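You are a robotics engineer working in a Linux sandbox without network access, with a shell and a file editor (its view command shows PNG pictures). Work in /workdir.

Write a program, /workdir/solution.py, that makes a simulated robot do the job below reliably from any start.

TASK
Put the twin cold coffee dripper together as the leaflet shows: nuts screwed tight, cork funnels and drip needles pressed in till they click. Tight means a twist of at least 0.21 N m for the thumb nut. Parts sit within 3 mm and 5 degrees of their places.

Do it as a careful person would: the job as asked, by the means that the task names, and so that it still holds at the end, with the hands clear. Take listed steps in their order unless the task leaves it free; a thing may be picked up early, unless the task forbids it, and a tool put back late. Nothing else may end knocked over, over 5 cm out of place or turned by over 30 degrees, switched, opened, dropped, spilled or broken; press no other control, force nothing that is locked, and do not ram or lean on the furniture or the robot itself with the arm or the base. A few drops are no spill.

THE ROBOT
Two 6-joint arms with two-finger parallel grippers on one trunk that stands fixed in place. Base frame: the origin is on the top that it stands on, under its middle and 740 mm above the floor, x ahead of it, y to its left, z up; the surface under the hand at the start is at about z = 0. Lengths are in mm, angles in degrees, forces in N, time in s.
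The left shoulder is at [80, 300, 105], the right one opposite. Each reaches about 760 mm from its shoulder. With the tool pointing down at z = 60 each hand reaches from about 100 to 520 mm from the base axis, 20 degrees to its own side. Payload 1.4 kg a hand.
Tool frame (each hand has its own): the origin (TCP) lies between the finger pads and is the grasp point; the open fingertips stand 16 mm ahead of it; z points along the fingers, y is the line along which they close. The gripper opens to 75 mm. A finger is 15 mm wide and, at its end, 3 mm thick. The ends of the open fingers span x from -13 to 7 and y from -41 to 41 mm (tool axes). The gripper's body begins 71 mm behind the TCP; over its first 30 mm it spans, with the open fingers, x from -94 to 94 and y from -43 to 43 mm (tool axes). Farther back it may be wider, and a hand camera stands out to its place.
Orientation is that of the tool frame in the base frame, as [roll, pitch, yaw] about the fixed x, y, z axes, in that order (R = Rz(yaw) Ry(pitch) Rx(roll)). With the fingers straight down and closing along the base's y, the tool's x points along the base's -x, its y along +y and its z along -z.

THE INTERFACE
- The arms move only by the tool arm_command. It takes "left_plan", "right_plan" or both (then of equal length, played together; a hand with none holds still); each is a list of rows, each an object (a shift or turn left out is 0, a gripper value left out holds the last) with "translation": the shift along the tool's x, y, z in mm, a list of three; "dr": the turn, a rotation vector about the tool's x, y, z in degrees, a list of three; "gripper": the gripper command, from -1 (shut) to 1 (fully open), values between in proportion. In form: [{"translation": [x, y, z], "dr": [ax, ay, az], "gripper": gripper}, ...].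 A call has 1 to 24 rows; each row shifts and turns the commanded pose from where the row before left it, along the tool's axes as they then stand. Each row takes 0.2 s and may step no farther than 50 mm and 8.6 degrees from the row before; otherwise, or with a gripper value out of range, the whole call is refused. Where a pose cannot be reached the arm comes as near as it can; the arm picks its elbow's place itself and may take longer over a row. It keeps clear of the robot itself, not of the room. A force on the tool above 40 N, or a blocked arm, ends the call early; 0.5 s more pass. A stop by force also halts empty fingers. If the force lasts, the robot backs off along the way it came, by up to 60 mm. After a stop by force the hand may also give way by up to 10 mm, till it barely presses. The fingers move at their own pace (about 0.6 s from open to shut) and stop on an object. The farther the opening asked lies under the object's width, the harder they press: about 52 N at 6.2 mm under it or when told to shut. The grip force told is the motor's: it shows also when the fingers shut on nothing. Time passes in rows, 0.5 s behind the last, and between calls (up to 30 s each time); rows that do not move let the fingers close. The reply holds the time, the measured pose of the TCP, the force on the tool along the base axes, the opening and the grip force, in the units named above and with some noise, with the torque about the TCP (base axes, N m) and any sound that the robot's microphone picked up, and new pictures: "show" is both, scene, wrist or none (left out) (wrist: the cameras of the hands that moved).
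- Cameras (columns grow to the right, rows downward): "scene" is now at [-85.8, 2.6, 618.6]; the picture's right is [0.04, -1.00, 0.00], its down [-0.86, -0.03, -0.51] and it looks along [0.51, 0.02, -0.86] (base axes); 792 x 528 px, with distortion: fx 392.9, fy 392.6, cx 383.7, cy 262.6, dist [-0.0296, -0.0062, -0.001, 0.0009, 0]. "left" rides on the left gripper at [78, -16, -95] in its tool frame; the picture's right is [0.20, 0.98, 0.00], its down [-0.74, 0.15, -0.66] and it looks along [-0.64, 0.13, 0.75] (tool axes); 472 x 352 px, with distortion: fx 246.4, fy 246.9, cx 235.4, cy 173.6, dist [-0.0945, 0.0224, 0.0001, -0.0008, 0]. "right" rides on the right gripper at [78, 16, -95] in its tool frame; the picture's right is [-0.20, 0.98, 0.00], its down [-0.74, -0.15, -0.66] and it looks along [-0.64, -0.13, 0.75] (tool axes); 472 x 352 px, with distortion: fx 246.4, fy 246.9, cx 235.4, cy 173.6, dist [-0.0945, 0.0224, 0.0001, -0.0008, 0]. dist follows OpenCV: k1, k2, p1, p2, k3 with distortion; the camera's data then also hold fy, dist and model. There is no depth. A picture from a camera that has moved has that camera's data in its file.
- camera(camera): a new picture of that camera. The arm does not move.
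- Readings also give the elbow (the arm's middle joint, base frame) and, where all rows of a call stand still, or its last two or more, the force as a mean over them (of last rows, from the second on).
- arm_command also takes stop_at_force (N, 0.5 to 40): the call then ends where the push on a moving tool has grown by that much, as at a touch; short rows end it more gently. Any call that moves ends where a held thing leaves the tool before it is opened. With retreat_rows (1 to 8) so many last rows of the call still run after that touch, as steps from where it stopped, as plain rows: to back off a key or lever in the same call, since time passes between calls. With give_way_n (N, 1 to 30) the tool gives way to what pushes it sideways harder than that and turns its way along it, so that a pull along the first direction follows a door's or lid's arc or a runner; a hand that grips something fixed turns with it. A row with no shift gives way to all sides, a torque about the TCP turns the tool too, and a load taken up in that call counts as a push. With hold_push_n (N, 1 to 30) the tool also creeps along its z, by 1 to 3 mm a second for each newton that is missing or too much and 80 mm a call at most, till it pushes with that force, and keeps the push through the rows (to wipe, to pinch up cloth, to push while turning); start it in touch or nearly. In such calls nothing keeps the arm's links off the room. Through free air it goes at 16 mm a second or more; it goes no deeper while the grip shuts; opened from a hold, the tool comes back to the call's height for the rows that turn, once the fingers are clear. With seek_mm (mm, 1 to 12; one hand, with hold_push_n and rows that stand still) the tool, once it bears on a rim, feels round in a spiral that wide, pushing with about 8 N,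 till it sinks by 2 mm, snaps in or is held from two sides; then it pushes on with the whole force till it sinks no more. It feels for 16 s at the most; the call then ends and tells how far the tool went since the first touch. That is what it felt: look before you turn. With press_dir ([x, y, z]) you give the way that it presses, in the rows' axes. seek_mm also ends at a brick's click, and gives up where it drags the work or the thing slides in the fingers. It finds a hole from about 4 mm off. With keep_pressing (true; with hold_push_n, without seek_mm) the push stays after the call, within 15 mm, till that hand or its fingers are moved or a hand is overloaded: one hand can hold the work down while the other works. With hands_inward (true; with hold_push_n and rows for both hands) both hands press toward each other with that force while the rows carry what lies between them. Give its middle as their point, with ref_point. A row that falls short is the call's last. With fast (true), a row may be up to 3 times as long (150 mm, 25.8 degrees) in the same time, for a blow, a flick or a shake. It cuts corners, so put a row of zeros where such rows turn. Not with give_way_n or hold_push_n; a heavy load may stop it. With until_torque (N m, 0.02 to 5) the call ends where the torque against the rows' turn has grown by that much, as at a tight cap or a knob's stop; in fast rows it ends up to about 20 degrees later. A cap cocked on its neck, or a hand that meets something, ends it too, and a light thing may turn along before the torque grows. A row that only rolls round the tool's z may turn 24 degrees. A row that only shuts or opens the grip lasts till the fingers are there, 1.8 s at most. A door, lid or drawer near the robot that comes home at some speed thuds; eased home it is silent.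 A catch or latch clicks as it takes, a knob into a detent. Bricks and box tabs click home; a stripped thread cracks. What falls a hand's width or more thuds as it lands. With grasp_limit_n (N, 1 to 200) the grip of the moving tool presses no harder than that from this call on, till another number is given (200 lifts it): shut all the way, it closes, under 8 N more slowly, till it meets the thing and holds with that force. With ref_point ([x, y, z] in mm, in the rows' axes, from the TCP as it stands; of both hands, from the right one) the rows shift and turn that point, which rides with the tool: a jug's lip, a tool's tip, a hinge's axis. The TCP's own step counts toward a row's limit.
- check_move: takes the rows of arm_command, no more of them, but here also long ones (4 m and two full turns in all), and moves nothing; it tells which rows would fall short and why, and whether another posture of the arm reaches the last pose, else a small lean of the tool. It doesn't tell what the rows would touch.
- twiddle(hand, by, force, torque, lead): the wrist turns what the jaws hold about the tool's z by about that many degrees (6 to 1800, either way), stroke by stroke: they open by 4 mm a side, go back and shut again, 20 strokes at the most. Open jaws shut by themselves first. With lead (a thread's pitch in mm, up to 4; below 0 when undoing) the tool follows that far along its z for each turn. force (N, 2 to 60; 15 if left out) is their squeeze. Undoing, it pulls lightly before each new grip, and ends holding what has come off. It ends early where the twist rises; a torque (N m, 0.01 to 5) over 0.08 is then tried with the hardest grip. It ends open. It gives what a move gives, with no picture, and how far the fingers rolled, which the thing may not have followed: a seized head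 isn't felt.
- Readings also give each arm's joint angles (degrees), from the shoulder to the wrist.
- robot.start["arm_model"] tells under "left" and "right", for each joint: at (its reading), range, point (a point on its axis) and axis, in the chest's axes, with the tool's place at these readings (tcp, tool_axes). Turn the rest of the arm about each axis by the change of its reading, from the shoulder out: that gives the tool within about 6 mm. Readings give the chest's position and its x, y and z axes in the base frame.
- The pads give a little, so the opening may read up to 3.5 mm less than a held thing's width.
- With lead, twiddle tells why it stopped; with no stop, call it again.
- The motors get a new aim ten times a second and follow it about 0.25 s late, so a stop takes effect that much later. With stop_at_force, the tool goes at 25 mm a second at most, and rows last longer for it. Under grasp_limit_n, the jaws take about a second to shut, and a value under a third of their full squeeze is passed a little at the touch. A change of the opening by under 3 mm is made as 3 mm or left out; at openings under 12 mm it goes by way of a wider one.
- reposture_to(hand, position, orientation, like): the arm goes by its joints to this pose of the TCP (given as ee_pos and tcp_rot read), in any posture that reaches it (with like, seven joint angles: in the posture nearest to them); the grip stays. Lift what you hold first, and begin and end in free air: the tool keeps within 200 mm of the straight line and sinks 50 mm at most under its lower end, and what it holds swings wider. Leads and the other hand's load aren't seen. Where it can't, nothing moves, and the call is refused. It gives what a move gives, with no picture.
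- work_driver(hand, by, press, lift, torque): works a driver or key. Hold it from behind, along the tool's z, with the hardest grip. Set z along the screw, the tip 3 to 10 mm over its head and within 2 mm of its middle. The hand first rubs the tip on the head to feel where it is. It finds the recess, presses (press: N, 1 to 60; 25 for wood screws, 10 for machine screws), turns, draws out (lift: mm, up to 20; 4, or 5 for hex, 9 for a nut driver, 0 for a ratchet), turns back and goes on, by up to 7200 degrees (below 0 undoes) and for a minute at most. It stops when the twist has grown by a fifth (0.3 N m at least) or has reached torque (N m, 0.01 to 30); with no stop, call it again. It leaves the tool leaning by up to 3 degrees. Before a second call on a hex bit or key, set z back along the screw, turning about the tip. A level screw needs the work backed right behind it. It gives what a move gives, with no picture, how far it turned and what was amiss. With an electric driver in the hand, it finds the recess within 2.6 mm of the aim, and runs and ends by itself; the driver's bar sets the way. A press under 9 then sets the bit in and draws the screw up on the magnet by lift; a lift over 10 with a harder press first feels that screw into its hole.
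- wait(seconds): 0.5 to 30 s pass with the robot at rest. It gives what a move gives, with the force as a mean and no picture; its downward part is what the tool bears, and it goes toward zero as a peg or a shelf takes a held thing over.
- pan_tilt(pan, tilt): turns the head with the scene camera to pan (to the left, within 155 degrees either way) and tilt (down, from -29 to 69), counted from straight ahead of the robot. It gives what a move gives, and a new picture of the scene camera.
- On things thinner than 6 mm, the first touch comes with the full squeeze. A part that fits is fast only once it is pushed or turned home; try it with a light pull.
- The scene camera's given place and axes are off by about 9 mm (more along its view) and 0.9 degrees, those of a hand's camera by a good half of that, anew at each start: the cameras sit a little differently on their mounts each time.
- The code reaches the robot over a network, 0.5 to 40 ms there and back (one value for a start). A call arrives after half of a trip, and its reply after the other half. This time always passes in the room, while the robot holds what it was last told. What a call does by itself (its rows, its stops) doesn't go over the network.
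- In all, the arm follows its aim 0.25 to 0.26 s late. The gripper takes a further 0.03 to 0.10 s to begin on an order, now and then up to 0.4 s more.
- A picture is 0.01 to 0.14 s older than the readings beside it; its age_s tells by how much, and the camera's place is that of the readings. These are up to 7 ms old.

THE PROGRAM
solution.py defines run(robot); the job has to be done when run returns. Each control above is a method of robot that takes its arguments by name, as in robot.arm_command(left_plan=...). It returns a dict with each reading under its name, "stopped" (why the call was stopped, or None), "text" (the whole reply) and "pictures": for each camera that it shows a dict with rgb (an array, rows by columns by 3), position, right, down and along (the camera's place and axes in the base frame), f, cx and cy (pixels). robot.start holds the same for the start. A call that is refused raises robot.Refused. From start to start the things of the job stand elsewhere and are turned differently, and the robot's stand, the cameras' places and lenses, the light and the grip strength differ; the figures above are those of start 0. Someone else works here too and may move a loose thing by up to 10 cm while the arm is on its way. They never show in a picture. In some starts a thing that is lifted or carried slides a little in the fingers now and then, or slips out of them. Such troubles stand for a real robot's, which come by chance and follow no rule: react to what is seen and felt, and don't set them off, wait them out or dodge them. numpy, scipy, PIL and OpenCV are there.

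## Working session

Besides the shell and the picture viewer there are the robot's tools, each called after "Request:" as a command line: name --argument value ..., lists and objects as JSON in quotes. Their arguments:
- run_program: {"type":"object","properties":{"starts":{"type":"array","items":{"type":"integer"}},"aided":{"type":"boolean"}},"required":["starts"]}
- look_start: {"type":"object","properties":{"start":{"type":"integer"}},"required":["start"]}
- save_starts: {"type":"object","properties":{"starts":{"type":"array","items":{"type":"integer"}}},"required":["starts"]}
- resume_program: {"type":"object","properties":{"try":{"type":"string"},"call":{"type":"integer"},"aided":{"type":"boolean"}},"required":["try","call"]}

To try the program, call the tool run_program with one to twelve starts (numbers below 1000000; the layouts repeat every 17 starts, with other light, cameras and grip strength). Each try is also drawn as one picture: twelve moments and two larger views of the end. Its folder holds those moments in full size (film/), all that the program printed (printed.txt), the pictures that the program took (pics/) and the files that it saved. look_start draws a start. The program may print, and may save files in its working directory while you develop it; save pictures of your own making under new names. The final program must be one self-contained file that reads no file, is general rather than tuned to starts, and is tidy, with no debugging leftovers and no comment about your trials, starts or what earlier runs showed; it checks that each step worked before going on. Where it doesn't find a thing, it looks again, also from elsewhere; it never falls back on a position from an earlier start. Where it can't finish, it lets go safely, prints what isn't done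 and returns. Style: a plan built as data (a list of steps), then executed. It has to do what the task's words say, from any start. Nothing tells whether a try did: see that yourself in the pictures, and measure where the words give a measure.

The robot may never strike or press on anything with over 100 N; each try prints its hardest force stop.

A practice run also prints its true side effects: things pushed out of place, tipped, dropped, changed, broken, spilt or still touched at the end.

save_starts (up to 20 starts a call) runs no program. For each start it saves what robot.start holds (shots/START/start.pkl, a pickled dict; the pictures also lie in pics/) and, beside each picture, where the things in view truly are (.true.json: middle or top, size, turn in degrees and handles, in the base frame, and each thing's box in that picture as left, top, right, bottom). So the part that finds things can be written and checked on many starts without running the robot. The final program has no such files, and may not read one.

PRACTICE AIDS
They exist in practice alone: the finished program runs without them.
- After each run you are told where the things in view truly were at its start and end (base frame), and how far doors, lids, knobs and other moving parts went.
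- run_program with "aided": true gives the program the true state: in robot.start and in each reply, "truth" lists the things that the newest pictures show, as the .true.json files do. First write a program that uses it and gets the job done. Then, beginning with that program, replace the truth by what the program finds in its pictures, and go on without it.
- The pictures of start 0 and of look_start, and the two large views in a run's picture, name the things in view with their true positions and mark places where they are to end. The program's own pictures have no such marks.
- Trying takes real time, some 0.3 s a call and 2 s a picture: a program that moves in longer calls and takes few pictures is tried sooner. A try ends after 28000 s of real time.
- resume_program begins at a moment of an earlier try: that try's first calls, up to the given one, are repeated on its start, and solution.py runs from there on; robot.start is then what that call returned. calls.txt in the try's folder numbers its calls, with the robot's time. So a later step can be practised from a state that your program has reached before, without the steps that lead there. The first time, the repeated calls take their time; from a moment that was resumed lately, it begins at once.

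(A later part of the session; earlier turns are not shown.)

```bash
cd /workdir; cat src/g_*.py src/h_*.py
```

```text
# ---------------------------------------------------------------------------
# Choosing the arm, and the way it holds a part
# ---------------------------------------------------------------------------
ANY_TURN = tuple(range(-180, 180, 10))
HALF_TURN = (0, 180)


@dataclass(frozen=True)
class Hold:
    """How the fingers take a kind of part."""
    height: float  # of the pads on the part
    depth: float  # of that place beyond the TCP
    width: float
    opening: float  # before and after the grip
    lift: float  # how far the part comes straight up from where it lay
    leans: tuple  # of the fingers against the part's axis, the best first
    proof: float = np.inf  # how much of a picture has to speak for it before the part counts as slid
    turns: tuple = ANY_TURN  # about its axis, that leave the part the same
    heading: float = 0.0
    cant: float = 0.0  # by how much the part may hang askew above its place
    aside: float = -1.5  # of the pads' place along the tool's x

    @property
    def pads(self):
        return np.array([self.aside, 0.0, self.depth])

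    def grasp(self, lean):
        """The tool's pose in the part's frame."""
        return tool_pose((0, 0, self.height), self.heading, lean) @ shift(*-self.pads)


HOLDS = {
    "flask": Hold(60, 4, 53.5, 75, 30, (15, 22, 8, 30, 38, 45, 52), 14),
    "cork": Hold(12, 10, 54.5, 75, 25, (10, 4, 16, 22), 7),
    "leg": Hold(90, 4, 15.5, 40, 22, (18, 14, 22, 10, 26, 30, 36), 4, HALF_TURN),
    "shelf": Hold(5, 10, 57.5, 75, 25, (25, 30, 20, 15, 10, 35), 15, HALF_TURN, heading=90, cant=8),
    "nut": Hold(11, 10, 26.5, 46, 25, (22, 16, 28, 10), 9),
    "cup": Hold(56, 4, 53.5, 75, 30, (28, 22, 35, 16, 42, 50), 8),
    "filter": Hold(54, 9, 11, 34, 25, (35, 28, 42, 22, 50, 56), 5),
    "tank": Hold(62, 4, 55.5, 75, 25, (35, 42, 28, 50, 56), 22),
    "needle": Hold(81, 9, 11, 34, 30, (50, 46, 54, 58, 62, 66), 7),
    "lid": Hold(13, 10, 54.5, 75, 25, (42, 39, 45, 36), 8),
    "lying leg": Hold(75, 11, 55, 75, 22, (), turns=HALF_TURN, heading=90),
    "cork's top": Hold(17, 16.5, 26, 26, 18, (10, 4, 16, 22, 28), aside=4.5),  # the fingertips stand on it
}


def staging_leans(source, target):
    """Leans for moving a part to a handier place, which share out between both ends by how much it is tilted there."""
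    middle = round((tilt_of(source) + tilt_of(target)) / 2)
    return tuple(dict.fromkeys(sign * (middle + more) for more in (10, 0, 5, 15, 20, -5, -10, 30, 38, 46, 54) for sign in (1, -1)))


def raised(pose, height):
    return shift(z=height) @ pose


@dataclass(frozen=True, eq=False)
class Berth:
    """A pose at which a part is taken or left, and what surrounds it there."""
    kind: str
    hold: Hold
    pose: np.ndarray
    lift: float  # how far the way up from there is straight
    obstacles: list
    clutter: Clutter
    close: list = ()  # things that the fingers are meant to come close to, the part itself first
    mates: list = None  # things that the part may touch as it is put there; None where it is only taken
    force: float = 0.0  # with which it is pressed home
    choices: dict = field(default_factory=dict, init=False)  # by arm and lean

    def way_up(self, arm, grasps):
        """Postures that lead up from here: straight up by the lift, then back along the fingers to a height for travelling."""
        hold = self.hold
        heights = np.linspace(0, self.lift, int(self.lift / 9) + 2)
        straight = [arm.eased(raised(self.pose @ grasps, height), hold.cant * (height > 0), hold.pads) for height in heights]
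        hanging = max(hold.height * self.pose[2, 2], 30 * (tilt_of(self.pose) > 45))
        end = np.full(grasps.shape[:-2] + (6,), np.nan)
        for extra in (0, 10, -10, 20, -20, 30):
            high = arm.leaning_out(straight[-1], extra, hold.pads)
            back = np.maximum(TRAVEL_ROOM[LOAD_HEIGHT] + hanging - high[..., 2, 3], 25) / np.maximum(-high[..., 2, 2], 0.5)
            high[..., :3, 3] -= back[..., None] * high[..., :3, 2]
            joints = arm.joints_for(high)
            end = np.where((np.isnan(end[..., 0]) & (joint_margin(joints) > 3))[..., None], joints, end)
        postures = arm.joints_for(np.array(straight))
        return np.stack([*postures, *np.linspace(postures[-1], end, SLANT_STEPS + 1)[1:]], -2)

    def merits(self, arm, grasps):
        """How good each of some grasps, which differ by a turn about the part's axis, is; far below zero where it will not do."""
        ways = self.way_up(arm, grasps)
        pressing = ways[:, 0] + self.force * arm.give(ways[:, 0], self.hold.pads)
        margin = np.minimum(joint_margin(ways).min(1), joint_margin(pressing))
        uneven = np.abs((self.pose @ grasps)[:, Z, Y])  # one finger is lower than the other
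        merits, usable = np.full(len(ways), -999.0), (margin > 2) & (uneven < 0.55)
        if usable.any():
            cargo = None if self.mates is None else apply(inv(grasps[0]), SHAPES[self.kind].surface)
            samples = ways[usable][:, [0, -SLANT_STEPS - 1, -4, -1]]
            clearance = Clearance(arm, self.obstacles, self.clutter, self.hold.opening, cargo, self.close, self.mates or ())
            things, body, room, height, _ = clearance(samples).min(1).T
            gap = np.minimum(things, height + CLOSE_BONUS)
            awkward = np.abs(samples[:, 0, 4:]) @ [0.04, 0.03] + 25 * uneven[usable]
            merits[usable] = (np.minimum(margin[usable], 8) + np.minimum(gap, 14) + 0.5 * np.minimum(body - 20, 0) + 0.3 * np.minimum(room, 25)
                              + 0.8 * np.minimum(room, 0) - awkward - 500 * ((gap < 4) | (body < -7) | (room < -50)))
        return merits

    def best(self, arm, grasp):
        """The best way for an arm to turn a grasp about the part's axis: its merit, and the turned grasp."""
        grasps = turn(Z, np.array(self.hold.turns, float)) @ grasp
        merits = self.merits(arm, grasps)
        return merits.max(), grasps[merits.argmax()]

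    def choice(self, arm, lean):
        if (arm, lean) not in self.choices:
            self.choices[arm, lean] = self.best(arm, self.hold.grasp(lean))
        return self.choices[arm, lean]

    def as_source(self):
        return replace(self, hold=HOLDS[self.kind] if tilt_of(self.pose) < 45 else self.hold, mates=None)


@dataclass(frozen=True)
class Carry:
    """One way to take a part so that it can be brought to another berth."""
    merit: float
    source: Berth = None
    target: Berth = None
    arm: Arm = None
    grasp: np.ndarray = None


SLANT_STEPS = 5
FULL_MERIT, NO_MERIT = 29.5, -100.0  # of a berth that leaves nothing to be desired, and of one that will not do
GOOD_MERIT = 10.0  # of a carry that needs no stop on the way


def best_carry(sources, target, arms, staging=False):
    """The best way to bring one of the parts to the target, preferring the first arm; it has no arm where there is none."""
    leans = staging_leans(sources[0].pose, target.pose) if staging else target.hold.leans
    options = sorted(((0.4 if staging else 1.4) * number + 3 * rank, rank, lean) for rank in range(len(arms)) for number, lean in enumerate(leans))
    best = Carry(NO_MERIT)
    for cost, rank, lean in options:
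        for source in sources if 2 * FULL_MERIT - cost > best.merit + 2 else ():
            merit, grasp = source.choice(arms[rank], lean)
            if merit + FULL_MERIT - cost > best.merit + 2:
                merit += target.choice(arms[rank], lean)[0] - cost
                best = max(best, Carry(merit, source, target, arms[rank], grasp), key=lambda carry: carry.merit)
    return best


# ---------------------------------------------------------------------------
# The plan
# ---------------------------------------------------------------------------
@dataclass(frozen=True)
class Seat:
    """Where a kind of part goes, with heights counted from the table or, for the way in, from the seat."""
    places: tuple  # distances to the left of the base's middle
    height: float
    rims: tuple  # where the part meets the rims that it has to pass
    holder: str  # the part that it moves with
    play: float  # by how much it may stand off there
    beside: tuple = ()  # kinds of parts that the fingers come close to
    pecks: int = 7  # tries at a rim before it is taken anew
    shove: float = 3.0  # N that may help it past a rim
    lead: float = 0.0  # by how much the hand's camera sees the place too near
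    stop: float = 0.0  # where the fingers let go
    rest: float = 0.0  # where it then stays till it is fastened
    fastening: str = None  # the action that fastens it
    handle: str = None  # how it is held for that, if not as it is carried


STATIONS, POSTS = (STATION, -STATION), (POST, -POST)
STUD_HEIGHT = 130.0  # of the middle of a leg's stud over its foot
SEATS = {
    "flask": Seat(STATIONS, 19, (5,), "base", 0.8, shove=4, lead=0.7),
    "cork": Seat(STATIONS, 83.5, (7.5,), "flask", 0.3, ("flask",), stop=6, rest=6.5, fastening="press", handle="cork's top"),
    "leg": Seat(POSTS, 8, (16,), "shelf", 0.6, shove=6, lead=1.8),
    "shelf": Seat((0.0,), 126, (26,), "base", 2.0, ("leg",), shove=4, lead=-1.0),
    "nut": Seat(POSTS, 136, (16,), "leg", 0.2, ("shelf", "leg"), stop=6, rest=6, fastening="tighten"),
    "cup": Seat(STATIONS, 118, (18,), "shelf", 0.6, ("nut", "shelf")),
    "filter": Seat(STATIONS, 140, (46,), "cup", 0.6, ("shelf", "cup"), lead=1.0),
    "tank": Seat(STATIONS, 179, (24, 7), "cup", 0.8, ("shelf", "filter", "cup")),
    "needle": Seat(STATIONS, 212, (62, 16), "tank", 0.3, ("cup", "tank"), pecks=20, shove=0, lead=0.5, rest=1, fastening="press"),
    "lid": Seat(STATIONS, 267, (34, 7.5), "tank", 0.4, ("needle", "tank"), stop=5),
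}


@dataclass(frozen=True)
class Step:
    action: str  # a method of Job
    kind: str
    place: float

    @property
    def key(self):
        return self.kind, self.place

    def __str__(self):
        side = "left " if self.place > 0 else "right " if self.place < 0 else ""
        return f"{self.action} the {side}{self.kind}"


def build_plan():
    """The steps in the order of the leaflet."""
    return [Step(action, kind, place) for kind, seat in SEATS.items() for place in seat.places for action in ("fit", seat.fastening) if action]


class Sighting:
    """The dripper as a hand's camera sees it, with each part standing off its holder as the picture tells."""

    ARM_SPREAD = np.array([2.5, 2.5, 2, 0.35, 0.35, 0.35])

    def __init__(self, world, view, step):
        self.world, self.key = world, step.key
        self.frame = shift(*world.seat(*self.key)[:3, 3])
        self.copies = {thing: copy(thing) for thing in world.things}
        self.parts = {key: thing for key, thing in world.fitted.items() if key[1] * step.place >= 0}
        self.fixtures = [thing for thing in world.things if thing.kind in ("base", "leg rack", "needle rack")]
        self.keys = list({*self.parts, self.key})
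        plays = [SEATS[key[0]].play * (1 if key in self.parts else 0.3) for key in self.keys]
        shown, scene = [self.copies[thing] for thing in self.fixtures + list(self.parts.values())], list(self.copies.values())
        start = align([view], shown, scene, self.frame, self.ARM_SPREAD, (4,), search=True)
        spread = np.r_[self.ARM_SPREAD, np.outer(plays, [1, 1, 0.15]).ravel()]
        pairs = [(view.suited_to(thing.kind), thing) for thing in shown]
        adjust(pairs, scene, self.assign, spread, (5, 4, 3, 2, 1.5), np.r_[start, np.zeros(3 * len(plays))])
        DEV("locate", difference(self.common, np.eye(4), self.frame[:3, 3]), overall_agreement(view, shown, scene), {key: offset[:2] for key, offset in self.offsets.items() if norm(offset) > 0.4})
        DEV("view", "seat", view, shown, scene)

    def assign(self, values):
        self.common = self.frame @ nudge(values[:6]) @ inv(self.frame)
        self.offsets = dict(zip(self.keys, values[6:].reshape(-1, 3)))
        for thing in self.fixtures:
            self.copies[thing].pose = self.common @ thing.pose
        for key, thing in self.parts.items():
            motion = self.motion(*key)
            if thing.kind == "leg":  # its foot stays in the slot
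                stud = thing.foot + STUD_HEIGHT * UP
                motion = nudge(np.r_[0, 0, 0, np.degrees(np.cross(UP, apply(motion, stud) - stud) / STUD_HEIGHT)], thing.foot)
            self.copies[thing].pose = self.common @ motion @ thing.pose

    def motion(self, kind, place):
        """How a part stands off from where it belongs on the base."""
        key = kind, place * (kind != "shelf")
        if key not in self.offsets:
            return np.eye(4)
        seat, (x, y, yaw) = self.world.seat(*key), self.offsets[key]
        return self.motion(SEATS[kind].holder, place) @ seat @ standing(x, y, 0, yaw) @ inv(seat)

    def seat(self):
        return self.common @ self.motion(*self.key) @ self.world.seat(*self.key)
```

```bash
cd /workdir; cat src/i_*.py
```

```text
# ---------------------------------------------------------------------------
# Getting about, and looking around
# ---------------------------------------------------------------------------
CAMERA_DOUBT = [2, 2, 2, 0.3, 0.3, 0.3]  # how far off a calibrated camera may still be


class Workplace:
    """The robot at its table. One arm works at a time; the other is parked behind its shoulder."""

    def __init__(self, robot):
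        self.robot, self.world = robot, World()
        self.arms = [Arm(robot, name) for name in SIDES]
        self.head = Head(robot, self.arms)

    @property
    def arm(self):
        return self.arms[0]

    def use(self, arm):
        if arm is not self.arm:
            self.park()
            self.arms.reverse()

    def park(self):
        self.go(PARKED[self.arm.side], rest=0)

    def clearance(self, arm, opening=FULL_OPENING):
        cargo = apply(arm.grip, arm.load.shape.surface) if arm.load else None
        return Clearance(arm, self.world.things, self.world.clutter, arm.opening if arm.load else max(opening, arm.opening), cargo)

    def go(self, posture, opening=None, **options):
        """Take the arm to a posture by a free way, halting briefly at each corner."""
        route = find_route(self.arm.aim, posture, self.clearance(self.arm, opening or 0))
        DEV("route", len(route), posture)
        self.arm.bias = np.zeros(6)
        return self.arm.follow(np.repeat(route, 2, 0)[:-1], opening, **options)

    def go_and_look(self, posture, opening=None):
        return self.arm.view(self.go(posture, opening, rest=2, show="wrist"))

    def viewpoint(self, arm, target, distance, postures=(), eyes=()):
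        """The best posture from which a hand's camera sees a place, and its merit; unlike some postures, and away from some eyes."""
        grids = np.meshgrid(np.arange(0, 360, 20.0), [20.0, 35.0, 50.0, 65.0, 80.0], np.arange(0, 360, 30.0))
        azimuth, elevation, roll = (grid.ravel() for grid in grids)
        clearance, sights = self.clearance(arm), shift(*target) @ turn(Z, azimuth) @ turn(Y, 90 + elevation)
        for further in (0, 50, 100):
            cameras = sights @ shift(z=-distance - further) @ turn(Z, roll) @ turn(X, -15)
            joints = arm.joints_for(cameras @ inv(arm.mount))
            merits = 0.5 * elevation - 0.03 * travel(joints, arm.aim) - 0.2 * further
            if len(postures):
                merits += 0.6 * np.min([np.minimum(norm((joints - other)[:, 3:], axis=1), 70) for other in postures], 0)
            if len(eyes):
                merits += 70 * np.min([np.minimum(norm(sights[:, :3, 2] - (target - eye) / norm(target - eye), axis=1), 0.8) for eye in eyes], 0)
            usable = np.flatnonzero((joint_margin(joints) > 4) & (elevation > 30 - 0.1 * target[2]))
            for k in usable[np.argsort(-merits[usable])]:
                hidden = any(thing.hides(target[None], cameras[k, :3, 3])[0] for thing in self.world.things + ROBOT_BODY
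                             if thing.distance(target) > 0)
                if not hidden and (clearance(joints[k]) > TRAVEL_ROOM + 15).all():
                    return merits[k], joints[k]
        return NO_MERIT, None

    def look_at(self, target, distance, earlier=()):
        """A picture of a place by the hand that is better placed for it, from another side than earlier ones; None where there is none."""
        options = [(*self.viewpoint(arm, target, distance, eyes=[view.eye for view in earlier]), arm) for arm in self.arms]
        merit, posture, arm = max(options, key=lambda option: option[0] + 12 * (option[2] is self.arm))
        if posture is not None:
            self.use(arm)
            return self.go_and_look(posture, FULL_OPENING)

    def look_from_head(self, target):
        self.park()
        view = self.head.look(np.degrees(np.arctan2(target[1], target[0] + 40)))
        locate_camera(view, self.world.things, self.world.base.foot, CAMERA_DOUBT)
        return view

    def survey(self):
        """Find out where things are, and where the hands and cameras truly are."""
        world = self.world
        for arm in self.arms:
            mounted = arm.find_camera_mount(self.robot.start)
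            arm.resync()
            arm.follow([np.r_[arm.aim[0], TRAVEL_POSTURE[1:]], np.r_[90 * arm.side, TRAVEL_POSTURE[1:]], PARKED[arm.side]], FULL_OPENING)
            if not mounted:
                arm.find_camera_mount(self.robot.camera(camera=arm.name))
        pan, tilt = self.robot.start["head pan, tilt"]
        views = [self.head.look(pan + aside, tilt) for aside in (0, -35, 35)]
        overview = next((view for view in views if world.find_fixtures(view)), None)
        if overview is None:
            raise Trouble("the base, the shelf and the racks are not all to be seen")
        world.find_missing(overview)
        fit_together([overview], world.things, [self.head], (3, 2, 1.5))
        for view in views:
            if view is not overview:
                view.pose = self.head.camera(view.reading)
                locate_camera(view, world.things, world.base.foot, CAMERA_DOUBT)
                world.find_missing(view)
        world.overviews = views
        world.map_clutter()
        DEV("view", "overview", overview, world.things, world.things)
        close_ups = []
        for arm in sorted(self.arms, key=lambda arm: arm.side * world.base.foot[1]):
            self.use(arm)
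            close_ups += self.calibration_views()
        fit_together([overview] + close_ups, world.things, [self.head, *self.arms], (4, 3, 2, 2, 1.5, 1.5))
        for view in views:
            if view is not overview:
                locate_camera(view, world.things, world.base.foot, CAMERA_DOUBT)
        for view in close_ups:
            DEV("view", "calibration", view, world.things, world.things)
            world.find_missing(view)
        self.search(views + close_ups)
        world.map_clutter()
        DEV("world", self)

    def calibration_views(self):
        """Calibrate the arm at work on three views of the base from different sides."""
        arm, things, target = self.arm, self.world.things, self.world.base.foot + 20 * UP
        views, tried = [], []
        for distance in (340, 300, 260, 320, 280, 340):
            _, posture = self.viewpoint(arm, target, distance, tried)
            if posture is None:
                continue
            tried.append(posture)
            view = self.go_and_look(posture)
            locate_camera(view, things, target, [9, 9, 6, 1.5, 1.5, 1.5] if views else [26, 26, 14, 4, 4, 4])
            DEV("calibration", arm.name, overall_agreement(view, things, things))
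            if overall_agreement(view, things, things) > 0.3:
                views.append(view)
                calibrate(arm, views)
            if len(views) == 3:
                return views
        raise Trouble(f"the {arm.name} hand's camera does not make out the base")

    def search(self, views=()):
        """Look around for the missing parts; if one has been lost, there first, and also for fallen ones."""
        world, views, tried, doubted = self.world, list(views), [], []
        for number in range(16):
            missing = world.missing(SEATS)
            if not missing:
                break
            if world.lost_at is not None and number == 1:
                view = self.look_from_head(world.lost_at)
            else:
                place = world.lost_at if world.lost_at is not None and number == 0 else world.next_look(missing, views, tried)
                tried.append(np.r_[place[:2], world.level_at(place) + 15])
                DEV("search", missing, tried[-1])
                view = self.look_at(tried[-1], 230, views[-2:])
            if view:
                views.append(view)
                world.find_missing(view)
                DEV("view", "search", view, world.things, world.things)
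                for kind in world.missing(SEATS) if world.lost_at is not None else ():
                    self.follow_up(world.find_fallen(view, kind), doubted)
        world.searched = True

    def follow_up(self, finds, doubted):
        """Examine the likeliest of some finds that have not been doubted before, and keep the first that is borne out."""
        for _ in range(2):
            find = next((find for find in finds if all(norm(find.middle - place) > 20 for place in doubted)), None)
            if find:
                doubted.append(find.middle)
                seen = self.examine(find)
                if seen:
                    return self.world.things.append(seen)

    def examine(self, thing):
        """A copy of a part as pictures from two sides show it; None if they do not bear it out."""
        others, views = [other for other in self.world.things if other is not thing], []
        top = np.r_[thing.middle[:2], apply(thing.pose, thing.shape.surface)[:, 2].max() - 2]
        for _ in range(2):
            view = self.look_at(top, 150 + 0.6 * thing.shape.extent, views)
            if view:
                locate_camera(view, others, top, CAMERA_DOUBT)
                views.append(view)
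        if not views:
            raise Trouble(f"neither hand's camera gets a view of the {thing.kind}")
        seen = fit_freely(views, thing, others)
        credit = overall_credit(views, seen, others)
        DEV("examined", thing.kind, thing.middle, seen.middle, tilt_of(seen.pose), credit)
        DEV("truth", self.arm, seen)
        [DEV("view", "examine", view, [seen], others) for view in views]
        return seen if credit > 0.85 * sure(thing.kind) else None
```

```bash
cd /workdir; sed -n 1,270p src/j_*.py
```

```text
# ---------------------------------------------------------------------------
# Handling the parts
# ---------------------------------------------------------------------------
HOVER = 10.0  # height over a rim from which the hand looks before it goes in
PRESSING_FORCES = (19, 19, 19, 22, 22, 26, 26, 30)  # N, one after the other
PRELOAD = 12.0  # N with which a press begins
THREAD_TURNS, THREAD_PITCH = 6.0, 1.0
TIGHT_TWIST = 0.30  # N m; safely over what is asked, and under that at which the fingers slip
LEAST_TWIST = 0.25  # as the mean of many readings, where the fingers do slip


def spiral(count):
    """Offsets along and across the camera's view that cover ever more ground around the middle."""
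    return [np.sqrt(k) * np.array([1.4 * np.cos(2.4 * k), 0.8 * np.sin(2.4 * k), 0]) for k in range(count)]


def looks_seated(off):
    """Whether a part that seems to be off its place by a shift and a turn may still be in it; it cannot be too low."""
    return norm(off[:2]) < 5 and off[2] < 3.5 and norm(off[3:5]) < 6


class Job(Workplace):
    """The steps of the plan."""

    def __init__(self, robot):
        super().__init__(robot)
        self.way_out = []  # postures that lead back up from where the hand has gone down
        self.turned = {}  # degrees by which each nut has been screwed down
        self.fastened = set()  # the parts that have clicked or are tight

    # -- places ---------------------------------------------------------------

    def seat_pose(self, step):
        return self.world.seat(*step.key)

    def beside(self, step):
        return [thing for (kind, place), thing in self.world.fitted.items() if kind in SEATS[step.kind].beside and place * step.place >= 0]

    def seat_berth(self, step):
        seat, world = SEATS[step.kind], self.world
        assembly = [world.base, *world.fitted.values()]
        obstacles = [thing for thing in world.things if thing.kind != step.kind or thing in assembly]
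        return Berth(step.kind, HOLDS[step.kind], raised(self.seat_pose(step), seat.stop), seat.rims[0] + HOVER - seat.stop,
                     obstacles, world.clutter, self.beside(step), assembly)

    def sources(self, kind):
        """Berths of the parts that are still to be fitted; of one alone, if that is astray."""
        world, berths = self.world, []
        loose = [thing for thing in world.of_kind(kind) if thing not in world.fitted.values()]
        for thing in [thing for thing in loose if world.astray(thing)][:1] or loose:
            hold = HOLDS[kind] if thing.upright else HOLDS.get(f"lying {kind}", HOLDS[kind])
            surface = apply(thing.pose, thing.shape.surface)
            touching = [other for other in world.things if other is not thing and other.distance(surface).min() < 3]
            lift = max(hold.lift, (SEATS[kind].rims[0] + HOVER) * world.on_base(thing))
            berths.append(Berth(kind, hold, thing.pose, lift, world.things, world.clutter, [thing] + touching))
        return berths

    def free_spots(self, kind, hold, lying=False):
        """Berths where a part can be left on the bare table, the roomiest first; the shelf goes back on its rest."""
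        world = self.world
        obstacles = [thing for thing in world.things if thing is not self.arm.load]
        if lying:
            stances = [resting(kind, tilt, yaw) for tilt in FALLEN_TILTS.get(kind, ())[:1] for yaw in range(0, 360, 45)]
        else:
            stances = [turn(Z, yaw_of(world.base.pose) + yaw) for yaw in {"leg": (0, 90), "needle": (), "shelf": ()}.get(kind, (0,))]
            for rest in world.of_kind("shelf rest") if kind == "shelf" else ():
                yield Berth(kind, hold, raised(rest.pose, rest.shape.height), hold.lift, obstacles, world.clutter, [rest], [rest])
        places = np.array([(x, y, 0) for x in range(140, 500, 20) for y in range(-600, 601, 20)], float)
        room = np.min([thing.distance(places + 10 * UP) for thing in obstacles + ROBOT_BODY + [world.clutter]], 0)
        room[~world.near_base(places, 380)] = 0
        while room.max() > 50:
            place = places[room.argmax()]
            room[norm(places - place, axis=1) < 50] = 0
            for stance in stances:
                yield Berth(kind, hold, shift(*place) @ stance, hold.lift, obstacles, world.clutter, mates=[])

    # -- going down to a berth and back up --------------------------------------

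    def descend(self, way):
        """From the top of a way up to where it becomes straight, and a picture from there."""
        self.way_out = way
        return self.arm.view(self.arm.follow(way[:-SLANT_STEPS - 2:-1], rest=2, show="wrist"))

    def leave(self):
        """Back up to the height for travelling, and a picture from there."""
        arm, way = self.arm, self.way_out
        self.way_out = []
        nearest = norm(arm.tool(way)[:, :3, 3] - arm.tool()[:3, 3], axis=1).argmin()
        return arm.view(arm.follow(way[min(nearest + 1, len(way) - 1):] + arm.bias, rest=2, show="wrist"))

    def steer(self, poses, **options):
        """Move the load through nearby poses."""
        return self.arm.glide(self.holding(np.array(poses)), **options)

    def holding(self, poses):
        arm = self.arm
        return arm.eased(poses @ inv(arm.grip), arm.hold.cant, arm.grip[:3, 3])

    def height_over(self, goal):
        return self.arm.load.foot[2] - goal[2, 3]

    # -- taking -----------------------------------------------------------------

    def fetch(self, step):
        """Take up a part in such a way that it can be brought to its place."""
        for attempt in range(10):
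            if not self.world.searched or not self.sources(step.kind):
                self.search()
            sources, seat = self.sources(step.kind), self.seat_berth(step)
            if not sources:
                raise DeadEnd(f"no {step.kind} is to be found")
            carry = self.next_carry(sources, seat)
            if self.take(carry, look_around=attempt < 3):
                if carry.target is seat:
                    return
                self.set_down(carry.target)
        raise Trouble(f"the {step.kind} is not where it seemed to be")

    def next_carry(self, sources, seat):
        """The way to bring a part to its seat or, if it lies awkwardly, to a handier spot first."""
        kind, hold, thing = seat.kind, sources[0].hold, sources[0].close[0]
        direct = Carry(NO_MERIT) if self.world.astray(thing) and kind != "needle" else best_carry(sources, seat, self.arms)
        if direct.merit > GOOD_MERIT:
            return direct
        options = [replace(direct, merit=direct.merit + 15)] if direct.arm else []
        for lying in (False,) if thing.upright else (False, True):
            for spot in self.free_spots(kind, hold, lying):
                carry = best_carry(sources, spot, self.arms, staging=True)
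                if carry.arm:
                    erecting = lying and kind != "needle"
                    goal = replace(spot, pose=standing(*spot.pose[:2, 3])) if erecting else seat
                    onward = best_carry([spot.as_source()], goal, self.arms, staging=erecting)
                    if onward.arm:
                        options.append(replace(carry, merit=min(carry.merit, onward.merit - 10) - 25 * lying))
                if any(option.merit > GOOD_MERIT + 15 - 2 * len(options) - 25 * lying for option in options):
                    return max(options, key=lambda option: option.merit)
        if not options:
            raise Trouble(f"neither hand can get at the {kind}")
        return max(options, key=lambda option: option.merit)

    def take(self, carry, look_around):
        """Take up a part; tells whether things were as expected, and it did."""
        self.use(carry.arm)
        arm, world, source = self.arm, self.world, carry.source
        thing, hold = source.close[0], source.hold
        DEV("take", thing.kind, thing.foot, arm.name, carry.merit, 180 - tilt_of(carry.grasp), heading_of(thing.pose @ carry.grasp), "to", carry.target.pose[:3, 3], tilt_of(carry.target.pose))
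        views = [self.go_and_look(source.way_up(arm, carry.grasp)[-1], hold.opening)]
        near = [other for other in world.things if other.kind in LOOSE_KINDS and other not in world.fitted.values()
                and other is not thing and look_around and norm(other.foot - thing.foot) < 200 and views[0].steepness(other.foot) > 0.5]
        as_known = world.review(views[0], [thing] + near)
        DEV("view", "approach", views[0], [thing] + near, world.things)
        if as_known:
            views.append(self.descend(replace(source, pose=thing.pose).way_up(arm, carry.grasp)))
            as_known = world.review(views[1], [thing])
            if not as_known:
                DEV("view", "look", views[1], [thing], world.things)
                views.append(self.leave())
        if not as_known:
            world.find_missing(views[-1])
            if thing not in world.things:
                arm.shunned.append(views[0].reading)
            return False
        pose = pinpoint(views, thing, world.things)
        DEV("view", "look", views[1], [Thing(thing.kind, pose)], [other for other in world.things if other is not thing])
        DEV("truth", arm, Thing(thing.kind, pose))
        self.way_out = replace(source, pose=pose).way_up(arm, carry.grasp)
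        tool = pose @ carry.grasp
        heights = np.linspace(source.lift, 1, int(source.lift / 10) + 2)[1:]
        arm.glide(arm.eased(np.array([raised(tool, height) for height in heights]), hold.cant, hold.pads))
        arm.settle(tool)
        self.close_on(source)
        slip = difference(inv(arm.tool()) @ pose, inv(carry.grasp), hold.pads)
        arm.load, arm.hold, arm.grip = thing, hold, nudge(slip * [1, 0, 1, 0, 1, 0], hold.pads) @ inv(carry.grasp)
        DEV("gripped", arm.opening, slip)
        if thing.kind == "shelf" and not world.of_kind("shelf rest"):
            world.things.append(Thing("shelf rest", thing.pose @ shift(z=-FIXTURES["shelf"][0])))
        self.check_load(self.leave(), carry.target)
        return True

    def check_load(self, view, target):
        """Make sure that the part is still between the fingers, and that it has not slid on its way to a seat."""
        arm, thing = self.arm, self.arm.load
        if abs(arm.opening - arm.hold.width) > 5:
            raise Trouble(f"the {thing.kind} has left the fingers")
        others = [other for other in self.world.things if other is not thing]
        slid, proof = find_slide(view, thing, arm.tool() @ shift(*arm.hold.pads), opaque(others))
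        DEV("truth", arm, thing)
        DEV("view", "inhand", view, [slid if proof > arm.hold.proof else thing], others)
        if proof > arm.hold.proof:
            DEV("SLID", slid.foot - thing.foot, proof)
            thing.pose, arm.grip = slid.pose, inv(arm.tool()) @ slid.pose
            if self.world.base in target.mates and thing.kind != "needle":
                raise Trouble(f"the {thing.kind} has slid in the fingers")

    # -- putting ----------------------------------------------------------------

    def bring(self, berth):
        """Carry the load to just above a berth. Returns its turn there, and a picture."""
        arm = self.arm
        merit, grasp = berth.best(arm, inv(arm.grip))
        DEV("bring", merit, heading_of(berth.pose @ grasp))
        if merit < NO_MERIT:
            raise Trouble(f"the {berth.kind} cannot be brought there as it is held")
        spin = grasp @ arm.grip
        self.check_load(self.go_and_look(berth.way_up(arm, grasp)[-1]), berth)
        view = self.descend(berth.way_up(arm, spin @ inv(arm.grip)))
        self.check_load(view, berth)
        return spin, view

    def set_down(self, spot):
        """Lower the load on a free spot till it comes no further, and leave it there."""
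        goal = spot.pose @ self.bring(spot)[0]
        self.poise(raised(goal, 12), 2.0)
        for depth in range(-5, -36, -6):
            if not self.lower(goal, depth, depth + 3.5, 0):
                break
        self.let_go(shift(*(self.arm.load.foot - goal[:3, 3])[:2]) @ goal)
        self.leave()

    def put_aside(self, stances=(False, True)):
        """Set the load down on the best of the free spots, if there is any; lying only if it has to be."""
        arm = self.arm
        for lying in stances:
            spots = list(self.free_spots(arm.load.kind, arm.hold, lying))
            merits = [spot.best(arm, inv(arm.grip))[0] - 0.02 * norm(spot.pose[:3, 3] - arm.load.foot) for spot in spots]
            if max(merits, default=NO_MERIT) > NO_MERIT:
                return self.set_down(spots[np.argmax(merits)])

    def let_go(self, pose):
        thing, self.arm.load = self.arm.load, None
        thing.pose = pose
        self.release(self.arm.hold.opening)

    def release(self, opening):
        """Take the strain off the arm, then open the fingers."""
        self.arm.follow([self.arm.joints], rest=0)
        self.arm.follow([self.arm.aim], opening=opening, rest=3)

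    def poise(self, pose, tolerance=0.9):
        """Bring the load to rest at a pose, always coming from above so that the joints' friction acts alike."""
        arm = self.arm
        for _ in range(5):
            self.steer([raised(pose, height) for height in (5.5, 5.5, 2.5, 0)])
            error = arm.load.foot - pose[:3, 3]
            good = norm(error[:2]) < tolerance and abs(error[2]) < 3.5
            DEV("poise", error)
            if norm(error) > 20:
                raise Trouble(f"the {arm.load.kind} has met something")
            arm.learn_bias(self.holding(pose), 0.3 if good else 0.7)
            if good:
                return

    def lower(self, goal, end, enough, shove):
        """Lower the load to a height over a pose, with a push if it sticks; tells whether it came down far enough."""
        arm, start = self.arm, self.height_over(goal)
        if start > end + 2:
            self.steer([raised(goal, height) for height in np.linspace(start, end, int((start - end) / 4) + 2)[1:]])
        if shove and self.height_over(goal) > enough:
            DEV("shove", shove, self.height_over(goal))
            joints = arm.joints_for(self.holding(raised(goal, end + 2)))
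            arm.follow([joints + arm.bias + shove * arm.give(joints, arm.grip[:3, 3])], rest=0)
        DEV("lower", difference(arm.load.pose, goal, arm.load.foot), end, enough)
        return self.height_over(goal) < enough

    def pass_rim(self, goal, rim, end, shove):
        """Try to bring the load past a rim and on down to a height; tells whether it went in."""
        self.poise(raised(goal, rim + 5))
        if rim - end > 6:
```

```bash
cd /workdir; sed -n 271,520p src/j_*.py; cat src/z_*.py
```

```text
            if not self.lower(goal, rim - 6, rim - 3.5, shove):
                return False
            goal = shift(*(self.arm.load.foot - goal[:3, 3]) * [0.5, 0.5, 0]) @ goal
        return self.lower(goal, end - 2, end + 3, shove)

    def rise(self, goal, height):
        """Bring the load back up to a height over a pose, and take a picture from there."""
        heights = np.linspace(self.height_over(goal), height, int(abs(height - self.height_over(goal)) / 8) + 2)
        return self.arm.view(self.steer([raised(goal, height) for height in heights], rest=1, show="wrist"))

    def fit(self, step):
        """Put a part in its place."""
        seat = SEATS[step.kind]
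        if step.key in self.world.fitted:
            return
        if not self.arm.load:
            self.fetch(step)
        arm, thing, berth = self.arm, self.arm.load, self.seat_berth(step)
        spin, view = self.bring(berth)
        arm.clicked = False
        for rim, end in zip(seat.rims, [rim + HOVER for rim in seat.rims[1:]] + [seat.stop]):
            for offset in spiral(seat.pecks):
                goal = Sighting(self.world, view, step).seat() @ spin
                DEV("goal", offset, difference(goal, self.seat_pose(step) @ spin, goal[:3, 3]))
                goal = shift(*apply(turn(Z, heading_of(arm.tool())), offset + [seat.lead, 0, 0])) @ goal
                if self.pass_rim(goal, rim, end, seat.shove):
                    break
                view = self.rise(goal, rim + HOVER)
                self.check_load(view, berth)
            else:
                raise Trouble(f"the {step.kind} does not go in")
            if end > seat.stop:
                view = arm.view()
                self.check_load(view, berth)
        self.world.fitted[step.key] = thing
        self.turned[thing] = 0.0
        if arm.clicked:
            self.fastened.add(thing)
        self.let_go(raised(self.seat_pose(step), seat.rest * (not arm.clicked)) @ spin)
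        if not self.seems_seated(self.leave(), step):
            self.inspect(step)

    def seems_seated(self, view, step):
        """Whether one picture leaves no doubt that a part sits in its place."""
        world = self.world
        thing = world.fitted.pop(step.key)
        sighting = Sighting(world, view, step)
        world.fitted[step.key] = thing
        expected = sighting.seat() @ inv(self.seat_pose(step)) @ thing.pose
        view, others = view.suited_to(thing.kind), [seen for other, seen in sighting.copies.items() if other is not thing]
        seated, astray = Thing(thing.kind, expected), Thing(thing.kind, expected)
        align([view], [seated], others, expected, [1.5, 1.5, 1.5, 1, 1, 0], search=True)
        off = align([view], [astray], others, expected, [3, 3, 6, 4, 4, 0], search=True)
        match, rival = view.bears_out(seated, others), view.bears_out(astray, others)
        DEV("VERIFY", str(step), off, match, rival)
        DEV("view", "verify", view, [astray], others)
        DEV("truth", self.arm, thing)
        return match > 0.5 * sure(thing.kind) and (rival < 1.15 * match + 0.03 or looks_seated(off))

    def inspect(self, step):
        """Make sure from two sides that a part sits in its place; if it does not, it counts as a loose part again."""
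        world, thing = self.world, self.world.fitted[step.key]
        seen = self.examine(thing)
        if seen:
            off = difference(seen.pose, thing.pose, thing.middle)
            DEV("INSPECT", off)
            if looks_seated(off):
                return
        del world.fitted[step.key]
        self.fastened.discard(thing)
        if seen is None:
            world.lose(thing)
            raise Trouble(f"the {thing.kind} is not in its place")
        thing.pose = seen.pose
        raise Trouble(f"the {thing.kind} sits askew")

    # -- fastening --------------------------------------------------------------

    def fastening_berth(self, step, force=0.0):
        world, thing = self.world, self.world.fitted[step.key]
        return Berth(step.kind, HOLDS[SEATS[step.kind].handle or step.kind], standing(*thing.foot, yaw_of(world.base.pose)), 18,
                     world.things, world.clutter, [thing] + self.beside(step), force=force)

    def approach(self, step, berth, arm, grasp):
        """Bring the hand down to a part that is in its place; returns its berth as the camera sees it."""
        self.use(arm)
        way = berth.way_up(arm, grasp)
        self.go(way[-1], berth.hold.opening)
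        seen = Sighting(self.world, self.descend(way), step).seat()
        berth = replace(berth, pose=seen @ inv(self.seat_pose(step)) @ berth.pose)
        self.way_out = berth.way_up(arm, grasp)
        arm.glide([raised(berth.pose, height) @ grasp for height in (10, 5, 1)])
        arm.settle(berth.pose @ grasp)
        return berth

    def close_on(self, berth):
        arm = self.arm
        arm.follow([arm.aim], opening=0, rest=4)
        if abs(arm.opening - berth.hold.width) > 4:
            arm.shunned.append(arm.joints)
            raise Trouble(f"the fingers did not close on the {berth.kind}")

    def press(self, step):
        """Press a part in till it clicks."""
        self.fit(step)
        thing = self.world.fitted[step.key]
        if thing in self.fastened:
            return
        berth = self.fastening_berth(step, PRESSING_FORCES[3])
        hold, carry = berth.hold, best_carry([berth], berth, self.arms)
        if carry.arm is None:
            raise Trouble(f"neither hand can press the {step.kind}")
        self.approach(step, berth, carry.arm, carry.grasp)
        if hold.width < hold.opening:
            self.close_on(berth)
        arm, start = self.arm, self.arm.joints
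        with suppress(Trouble):  # under this strain the arm may count as blocked; the click alone tells
            self.bear_down(hold.pads)
        if arm.clicked:
            self.fastened.add(thing)
            thing.pose = self.seat_pose(step)
        arm.resync(arm.joints_for(blend(arm.tool(start), arm.tool(), 0.5)))
        self.release(hold.opening)
        self.leave()
        if thing not in self.fastened:
            arm.shunned.append(start)
            raise Trouble(f"the {step.kind} did not click")

    def bear_down(self, point):
        """Press straight down with a point of the tool, ever harder, till something clicks."""
        arm, start = self.arm, self.arm.joints
        give, arm.clicked = arm.give(start, point), False
        arm.follow([start + share * PRELOAD * give for share in (0.5, 0.5, 1)], rest=0)
        way, spin = (give @ arm.jacobian(start, point)).reshape(2, 3) @ link_poses(arm.aim, arm.side)[-1][:3, :3]
        for force in PRESSING_FORCES:
            if not arm.clicked:
                arm.command([{"dr": (0.7 * spin).tolist()}] * 3, hold_push_n=force, press_dir=(way / norm(way)).tolist())
                DEV("press", force, apply(arm.tool(), point) - apply(arm.tool(start), point))

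    def best_stroke(self, berth):
        """The arm and the grasp for the longest clockwise stroke about a nut, and its length."""
        turns, options = np.arange(350, -1, -10.0), []
        for rank, arm in enumerate(self.arms):
            for lean in HOLDS["nut"].leans:
                grasps = turn(Z, turns) @ HOLDS["nut"].grasp(lean)
                merits = berth.merits(arm, grasps)
                for steps in range(4, 15):
                    worst = np.min([np.roll(merits, -k) for k in range(steps + 1)], 0)
                    options.append((4 * steps + worst.max() - 6 * rank - 0.3 * abs(lean - 22), arm, grasps[worst.argmax()], 10.0 * steps))
        merit, arm, grasp, stroke = max(options, key=lambda option: option[0])
        if merit < NO_MERIT:
            raise Trouble("neither hand can turn the nut")
        DEV("stroke", arm.name, merit, 180 - tilt_of(grasp), heading_of(grasp), stroke)
        return arm, grasp, stroke

    def tighten(self, step):
        """Screw a nut down stroke by stroke, till the wrist feels that it is tight."""
        self.fit(step)
        nut, hold, berth = self.world.fitted[step.key], HOLDS["nut"], self.fastening_berth(step)
        if nut in self.fastened:
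            return
        arm, grasp, stroke = self.best_stroke(berth)
        berth = self.approach(step, berth, arm, grasp)
        seat = raised(berth.pose, -self.nut_height(nut))

        def swing(start, end, pace, opening, pause, rest):
            """Set the fingers, wait so many rows for them, and turn the hand about the nut."""
            angles = np.linspace(start, end, int(np.ceil(abs(end - start) / pace)) + 1)[1:]
            aims = arm.joints_for(raised(seat, self.nut_height(nut) - 0.5) @ turn(Z, -angles) @ grasp) + arm.bias
            arm.send([arm.aim] * pause + [*aims] + [aims[-1]] * rest, {0: opening}, fast=True)

        idle, twists, angle = [0.055], [0.0], 0.0  # idle: the twists that the joints' friction alone shows
        limit = max(self.turned[nut], 360 * THREAD_TURNS) + 400
        while nut not in self.fastened and self.turned[nut] < limit:
            if angle > stroke - 5:
                swing(angle, 0, 23, hold.opening - 6, 2, 1)
                angle = 0.0
            free = 360 * THREAD_TURNS - 120 - self.turned[nut]
            by = min(stroke - angle, free if free > 24 else 24 if twists[-1] < 0.07 else 9 if twists[-1] < 0.18 else 5)
            swing(angle, angle + by, 17, 0, 0 if angle else 3, 2)
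            angle, self.turned[nut] = angle + by, self.turned[nut] + by
            nut.pose = raised(self.seat_pose(step), self.nut_height(nut))
            if abs(arm.opening - hold.width) > 4:
                raise Trouble("the fingers lost the nut")
            if free > 24:
                idle.append(arm.twist)
            twists.append(arm.twist - np.median(idle))
            DEV("twist", self.turned[nut], twists[-1], arm.aim - arm.joints, arm.reply[f"{arm.name}_moment"], arm.opening)
            if twists[-1] > TIGHT_TWIST or np.mean(twists[-8:]) > LEAST_TWIST:
                self.fastened.add(nut)
        self.way_out = replace(berth, pose=seat).way_up(arm, turn(Z, -angle) @ grasp)
        arm.follow([arm.aim], opening=hold.opening, rest=3)
        self.leave()
        if nut not in self.fastened:
            raise Trouble("the nut does not get tight")

    def nut_height(self, nut):
        return THREAD_PITCH * max(0.0, THREAD_TURNS - self.turned[nut] / 360)

    # -- when things go wrong -----------------------------------------------------

    def recover(self):
        """Relax the arm and bring it up into free air, with whatever it still holds."""
        arm = self.arm
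        arm.resync()
        if arm.load and abs(arm.opening - arm.hold.width) > 5:
            self.world.lose(arm.load)
            arm.load = None
        if not arm.load:
            arm.follow([arm.aim], opening=min(FULL_OPENING, max(arm.opening + 16, 34)), rest=3)
        if len(self.way_out):
            self.leave()

    def start_afresh(self, step):
        """After trouble, set down what is held so as to take it anew, or see whether the step's part is still in its place."""
        self.recover()
        if self.arm.load:
            self.put_aside(stances=(False,) if self.seat_berth(step).best(self.arm, inv(self.arm.grip))[0] > NO_MERIT else (False, True))
        elif step.key in self.world.fitted:
            with suppress(Trouble):
                self.inspect(step)

    def attempt(self, step, tries=8):
        for number in range(1, tries + 1):
            try:
                if number > 1:
                    self.start_afresh(step)
                DEV("step", self, step)
                return getattr(self, step.action)(step)
            except Exception as trouble:
                DEV("TROUBLE", str(step), trouble, *[] if isinstance(trouble, Trouble) else ["CRASH", traceback.format_exc()])
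                if number == tries or isinstance(trouble, DeadEnd):
                    raise

    def withdraw(self):
        """Put down what is still in the hand, and get the hands clear."""
        for _ in range(3):
            with suppress(Trouble):
                self.recover()
                if self.arm.load:
                    self.put_aside()
                return self.park()


def run(robot):
    job, plan = Job(robot), build_plan()
    try:
        job.survey()
        while plan:
            job.attempt(plan[0])
            plan.pop(0)
    except Exception as trouble:
        print(f"Stopped, because {trouble}. Not done: {', '.join(map(str, plan))}.")
    if job.world.clutter:
        job.withdraw()
```

```bash
cd /workdir; cat dev/take_lib.py dev/take_eval.py; echo ------; cat /tmp/c.py; echo -----; cat dev/inhand_data.py; ls dev
```

```text
exec(open('/workdir/dev/take_data.py').read().split("if __name__")[0])
D=pickle.load(open('/workdir/dev/takes.pkl','rb'))
def setup(d):
    job,step=load(d['state']);arm=[a for a in job.arms if a.name==d['hand']][0];arm.load=None
    views=[make_view(p,arm,HOLDS[d['kind']].opening-0.2) for p in d['pics']]
    w=job.world;c=[t for t in w.things if t.kind==d['kind']]
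    true=np.r_[d['true'][:2]+d['off'],d['true'][2]]
    c=[t for t in c if t not in w.fitted.values()]
    th=min(c,key=lambda t:norm(t.foot-d['prior'])) if c else None
    if th is None: th=Thing(d['kind'],np.eye(4));w.things.append(th)
    th.pose=shift(*d['prior']-th.foot)@th.pose
    return job,arm,views,th,true
def crop(view,p,S=4,h=(60,75)):
    u=view.project(p).round().astype(int);im=cv2.copyMakeBorder(view.rgb,200,200,200,200,0)
    return cv2.resize(im[u[1]+200-h[1]:u[1]+200+h[1],u[0]+200-h[0]:u[0]+200+h[0]],None,fx=S,fy=S,interpolation=cv2.INTER_CUBIC)
exec(open('/workdir/dev/take_lib.py').read())
import copy as _c
CACHE={}
def prepared(kind):
    if kind not in CACHE: CACHE[kind]=[(d,*setup(d)) for d in D if d['kind']==kind and d['tilt']==0 and d['true'][2]<13]
    return CACHE[kind]
def pipeline(w,views,th):
    for v in views:
        w.review(v,[th])
        if th not in w.things: w.things.append(th);return None
    return pinpoint(views,th,w.things)
def evaluate(kind,f=pipeline,verbose=False,label=''):
    E=[]
    for d,job,arm,views,th,true in prepared(kind):
        p0=th.pose;th.shape=SHAPES[kind];pose=f(job.world,views,th);th.pose=p0
        if pose is None: print('  lost',d['state']);continue
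        s=(true-views[1].eye)[:2];s/=norm(s);R=np.array([s,[-s[1],s[0]]]);e=pose[:3,3]-true;e=np.r_[R@e[:2],e[2]];E.append(e)
        d['est']=pose;d['e']=e
        if verbose and (verbose>1 or norm(e)>3.5): print('  ',d['state'],d['lean'],'prior',np.r_[R@(d['prior']-true)[:2]],'now',e,'logged',np.r_[R@(d['err'][:2]-d['off']),d['err'][2]])
    E=np.array(E);print(f'{kind:7s}{label} n={len(E)} mean',E.mean(0),'sd',E.std(0),'med',np.median(E,0),'n>3',(abs(E[:,0]-np.median(E[:,0]))>3).sum());return E
if __name__=='__main__':
    for k in sys.argv[1:]: evaluate(k,verbose=True);CACHE.clear()
------
exec(open('/tmp/b.py').read().split("S=[]")[0])
def edges(self, eye, spacing):
    local_eye = apply(inv(self.pose), eye);out=[]
    for piece in [*self.shape.solids, *self.shape.marks]:
        lines=np.vstack(piece.lines(local_eye, spacing));P=apply(self.pose, lines[:, :3]);T=lines[:, 3:] @ self.pose[:3, :3].T
        k=np.ones(len(P),bool) if self.shape.clear and piece in self.shape.marks else ~self.hides(P,eye)
        out.append(np.c_[P,T][k])
    out=np.vstack(out);return out[:,:3],out[:,3:]
Thing.edges=edges
suit=View.suited_to
def plain(w,views,th):
    for v in views:
        w.review(v,[th])
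        if th not in w.things: w.things.append(th);return None
    View.suited_to=lambda s,k:s
    p=pinpoint(views,th,w.things);View.suited_to=suit;return p
R5=[(26.4,72.5,1),(23.3,72.5,-1),(24.4,2.8,-1),(27,3.5,1),(23.1,9.3,1)]
def signed(w,views,th):
    p=pipeline(w,views,th)
    return None if p is None else shift(*fit(views,p[:3,3]*[1,1,0],R5)[0])
part=sys.argv[1]
if part=='a':
  for name,sh in {'26':Shape([Round(26.3,2.5,72.5)],clear=True),'bore':Shape([Round(26.3,2.5,72.5,23.3)],clear=True),'bore+floor':Shape([Round(26.3,2.5,72.5,23.3)],[Round(23.1,9.3,9.3)],clear=True)}.items():
    SHAPES['flask']=sh;evaluate('flask',label=name);evaluate('flask',plain,label=name+' plain')
else:
  for name,sh in {'bore+floor+foot':Shape([Round(26.3,2.5,72.5,23.3)],[Round(23.1,9.3,9.3),Round(24.4,2.8,2.8)],clear=True),'25':Shape([Round(25,2.5,72.5)],clear=True)}.items():
    SHAPES['flask']=sh;evaluate('flask',label=name);evaluate('flask',plain,label=name+' plain')
  evaluate('flask',signed,True,label='signed')
-----
exec(open('/workdir/dev/lib.py').read())
import re
class Upk(pickle.Unpickler):
    def persistent_load(s,p): return None if p[0]=='log' else globals()[p[1]] if p[0]=='cls' else SHAPES[p[1]] if p[0]=='shape' else None
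def nums(s): return np.array([float(x) for x in re.findall(r'-?\d+\.?\d*(?:e-?\d+)?',s)])
def picture(png):
    p=json.load(open(png[:-4]+'.json'));p['rgb']=cv2.imread(png)[...,::-1].copy();return p
_small={}
def small(f): return cv2.resize(cv2.imread(f),(59,44),interpolation=cv2.INTER_AREA).astype(np.float32)
def original(run,jpg):
    if run not in _small: _small[run]={f:small(f) for f in sorted(glob.glob(run+'/pics/*.png')) if 'scene' not in f}
    im=small(run+'/'+jpg);d={f:np.abs(im-p).mean() for f,p in _small[run].items()};b=min(d,key=d.get)
    return b if d[b]<2.5 else None
if __name__=='__main__':
  out=[]
  for run in sorted(sum([glob.glob(f'/workdir/runs/{p}_*') for p in sys.argv[1:]],[])):
    L=open(run+'/log.txt').read().splitlines();st=sorted(glob.glob(run+'/state_*.pkl'))
    if not st: continue
    job,_=Upk(open(st[0],'rb')).load();mounts={a.name:a.mount for a in job.arms};carry=0
    for i,l in enumerate(L):
        if l.startswith('  #'):
            n=int(l.split()[0][1:]);m=re.search(r' w=([\d.]+)',l)
            if m: w=float(m[1])
        elif l.startswith('take '):
            kind=l.split()[1];t=l.split(']')[1].split();hand=t[0];lean=float(t[2]);hold=HOLDS[kind]
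        elif l.startswith('gripped'):
            slip=nums(l)[1:];g0=nudge(slip*[1,0,1,0,1,0],hold.pads)@inv(hold.grasp(lean));g=g0;k=0;carry+=1;pecked=0
        elif l.startswith('lower'): pecked+=1
        elif l.startswith('inhand'):
            v=nums(l);err=None
            if L[i+1].startswith('   truth'):
                t=nums(L[i+1]);err=t[-2],t[5],t[-1]
                if norm(t[-4:-2])>45: err=None
            jpg=[x.split()[1] for x in L[i+1:i+5] if x.startswith('   pic')];has=jpg and original(run,jpg[0]);up=g0[:3,2]
            if has:
                p=json.load(open(has[:-4]+'.json'));up=mounts[hand][:3,:3]@np.array([p['right'][2],p['down'][2],p['along'][2]])
            d=dict(has=has,run=run,n=n,hand=hand,kind=kind,lean=lean,w=w,mount=mounts[hand],g0=g0,g=g,k=k,carry=carry,up=up,pecked=pecked,
                   dz=None if err is None else err[0]+(g0-g)[:3,3]@up,tilt=None if err is None else err[1],btilt=None if err is None else err[2])
            out.append(d);k+=1
            if any(x.startswith('SLID') for x in L[i+1:i+3]): g=shift(*hold.pads)@nudge(v[7:13])@shift(*-hold.pads)@g
  pickle.dump(out,open('/workdir/dev/inhand.pkl','wb'));print(len(out))
ba.py
ba1.py
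ba2.py
ba3.py
ba4.py
ba5.py
body.pkl
build.py
cal0.pkl
cal0b.pkl
cal0c.pkl
conf.txt
data.py
e1.py
e10.py
e2.py
e3.py
e4.py
e5.py
e6.py
e7.py
e8.py
e9.py
ed.py
exp_lib.py
fing.py
harness.py
headcal.pkl
hints0.pkl
hints1.pkl
hints10.pkl
hints11.pkl
hints12.pkl
hints13.pkl
hints14.pkl
hints15.pkl
hints16.pkl
hints2.pkl
hints3.pkl
hints4.pkl
hints5.pkl
hints6.pkl
hints7.pkl
hints8.pkl
hints9.pkl
ih.py
ih2.py
ih3.py
ih4.py
ih5.py
ik.py
inhand.pkl
inhand_data.py
kin.py
last.sh
lib.py
mont.py
pecks.py
plot.py
probe_base.py
probe_lib.py
rel.py
selfhit.pkl
show.sh
sim_erect.py
sim_plan.py
sim_room.py
st.py
sum.py
surv0.pkl
surv1.pkl
surv10.pkl
surv11.pkl
surv12.pkl
surv13.pkl
surv14.pkl
surv15.pkl
surv16.pkl
surv2.pkl
surv3.pkl
surv4.pkl
surv5.pkl
surv6.pkl
surv7.pkl
surv8.pkl
surv9.pkl
t1.py
t2.py
t3.py
t4.py
t5.py
t6.py
take_data.py
take_eval.py
take_lib.py
takes.pkl
vis.py
x1.py
x2.py
```

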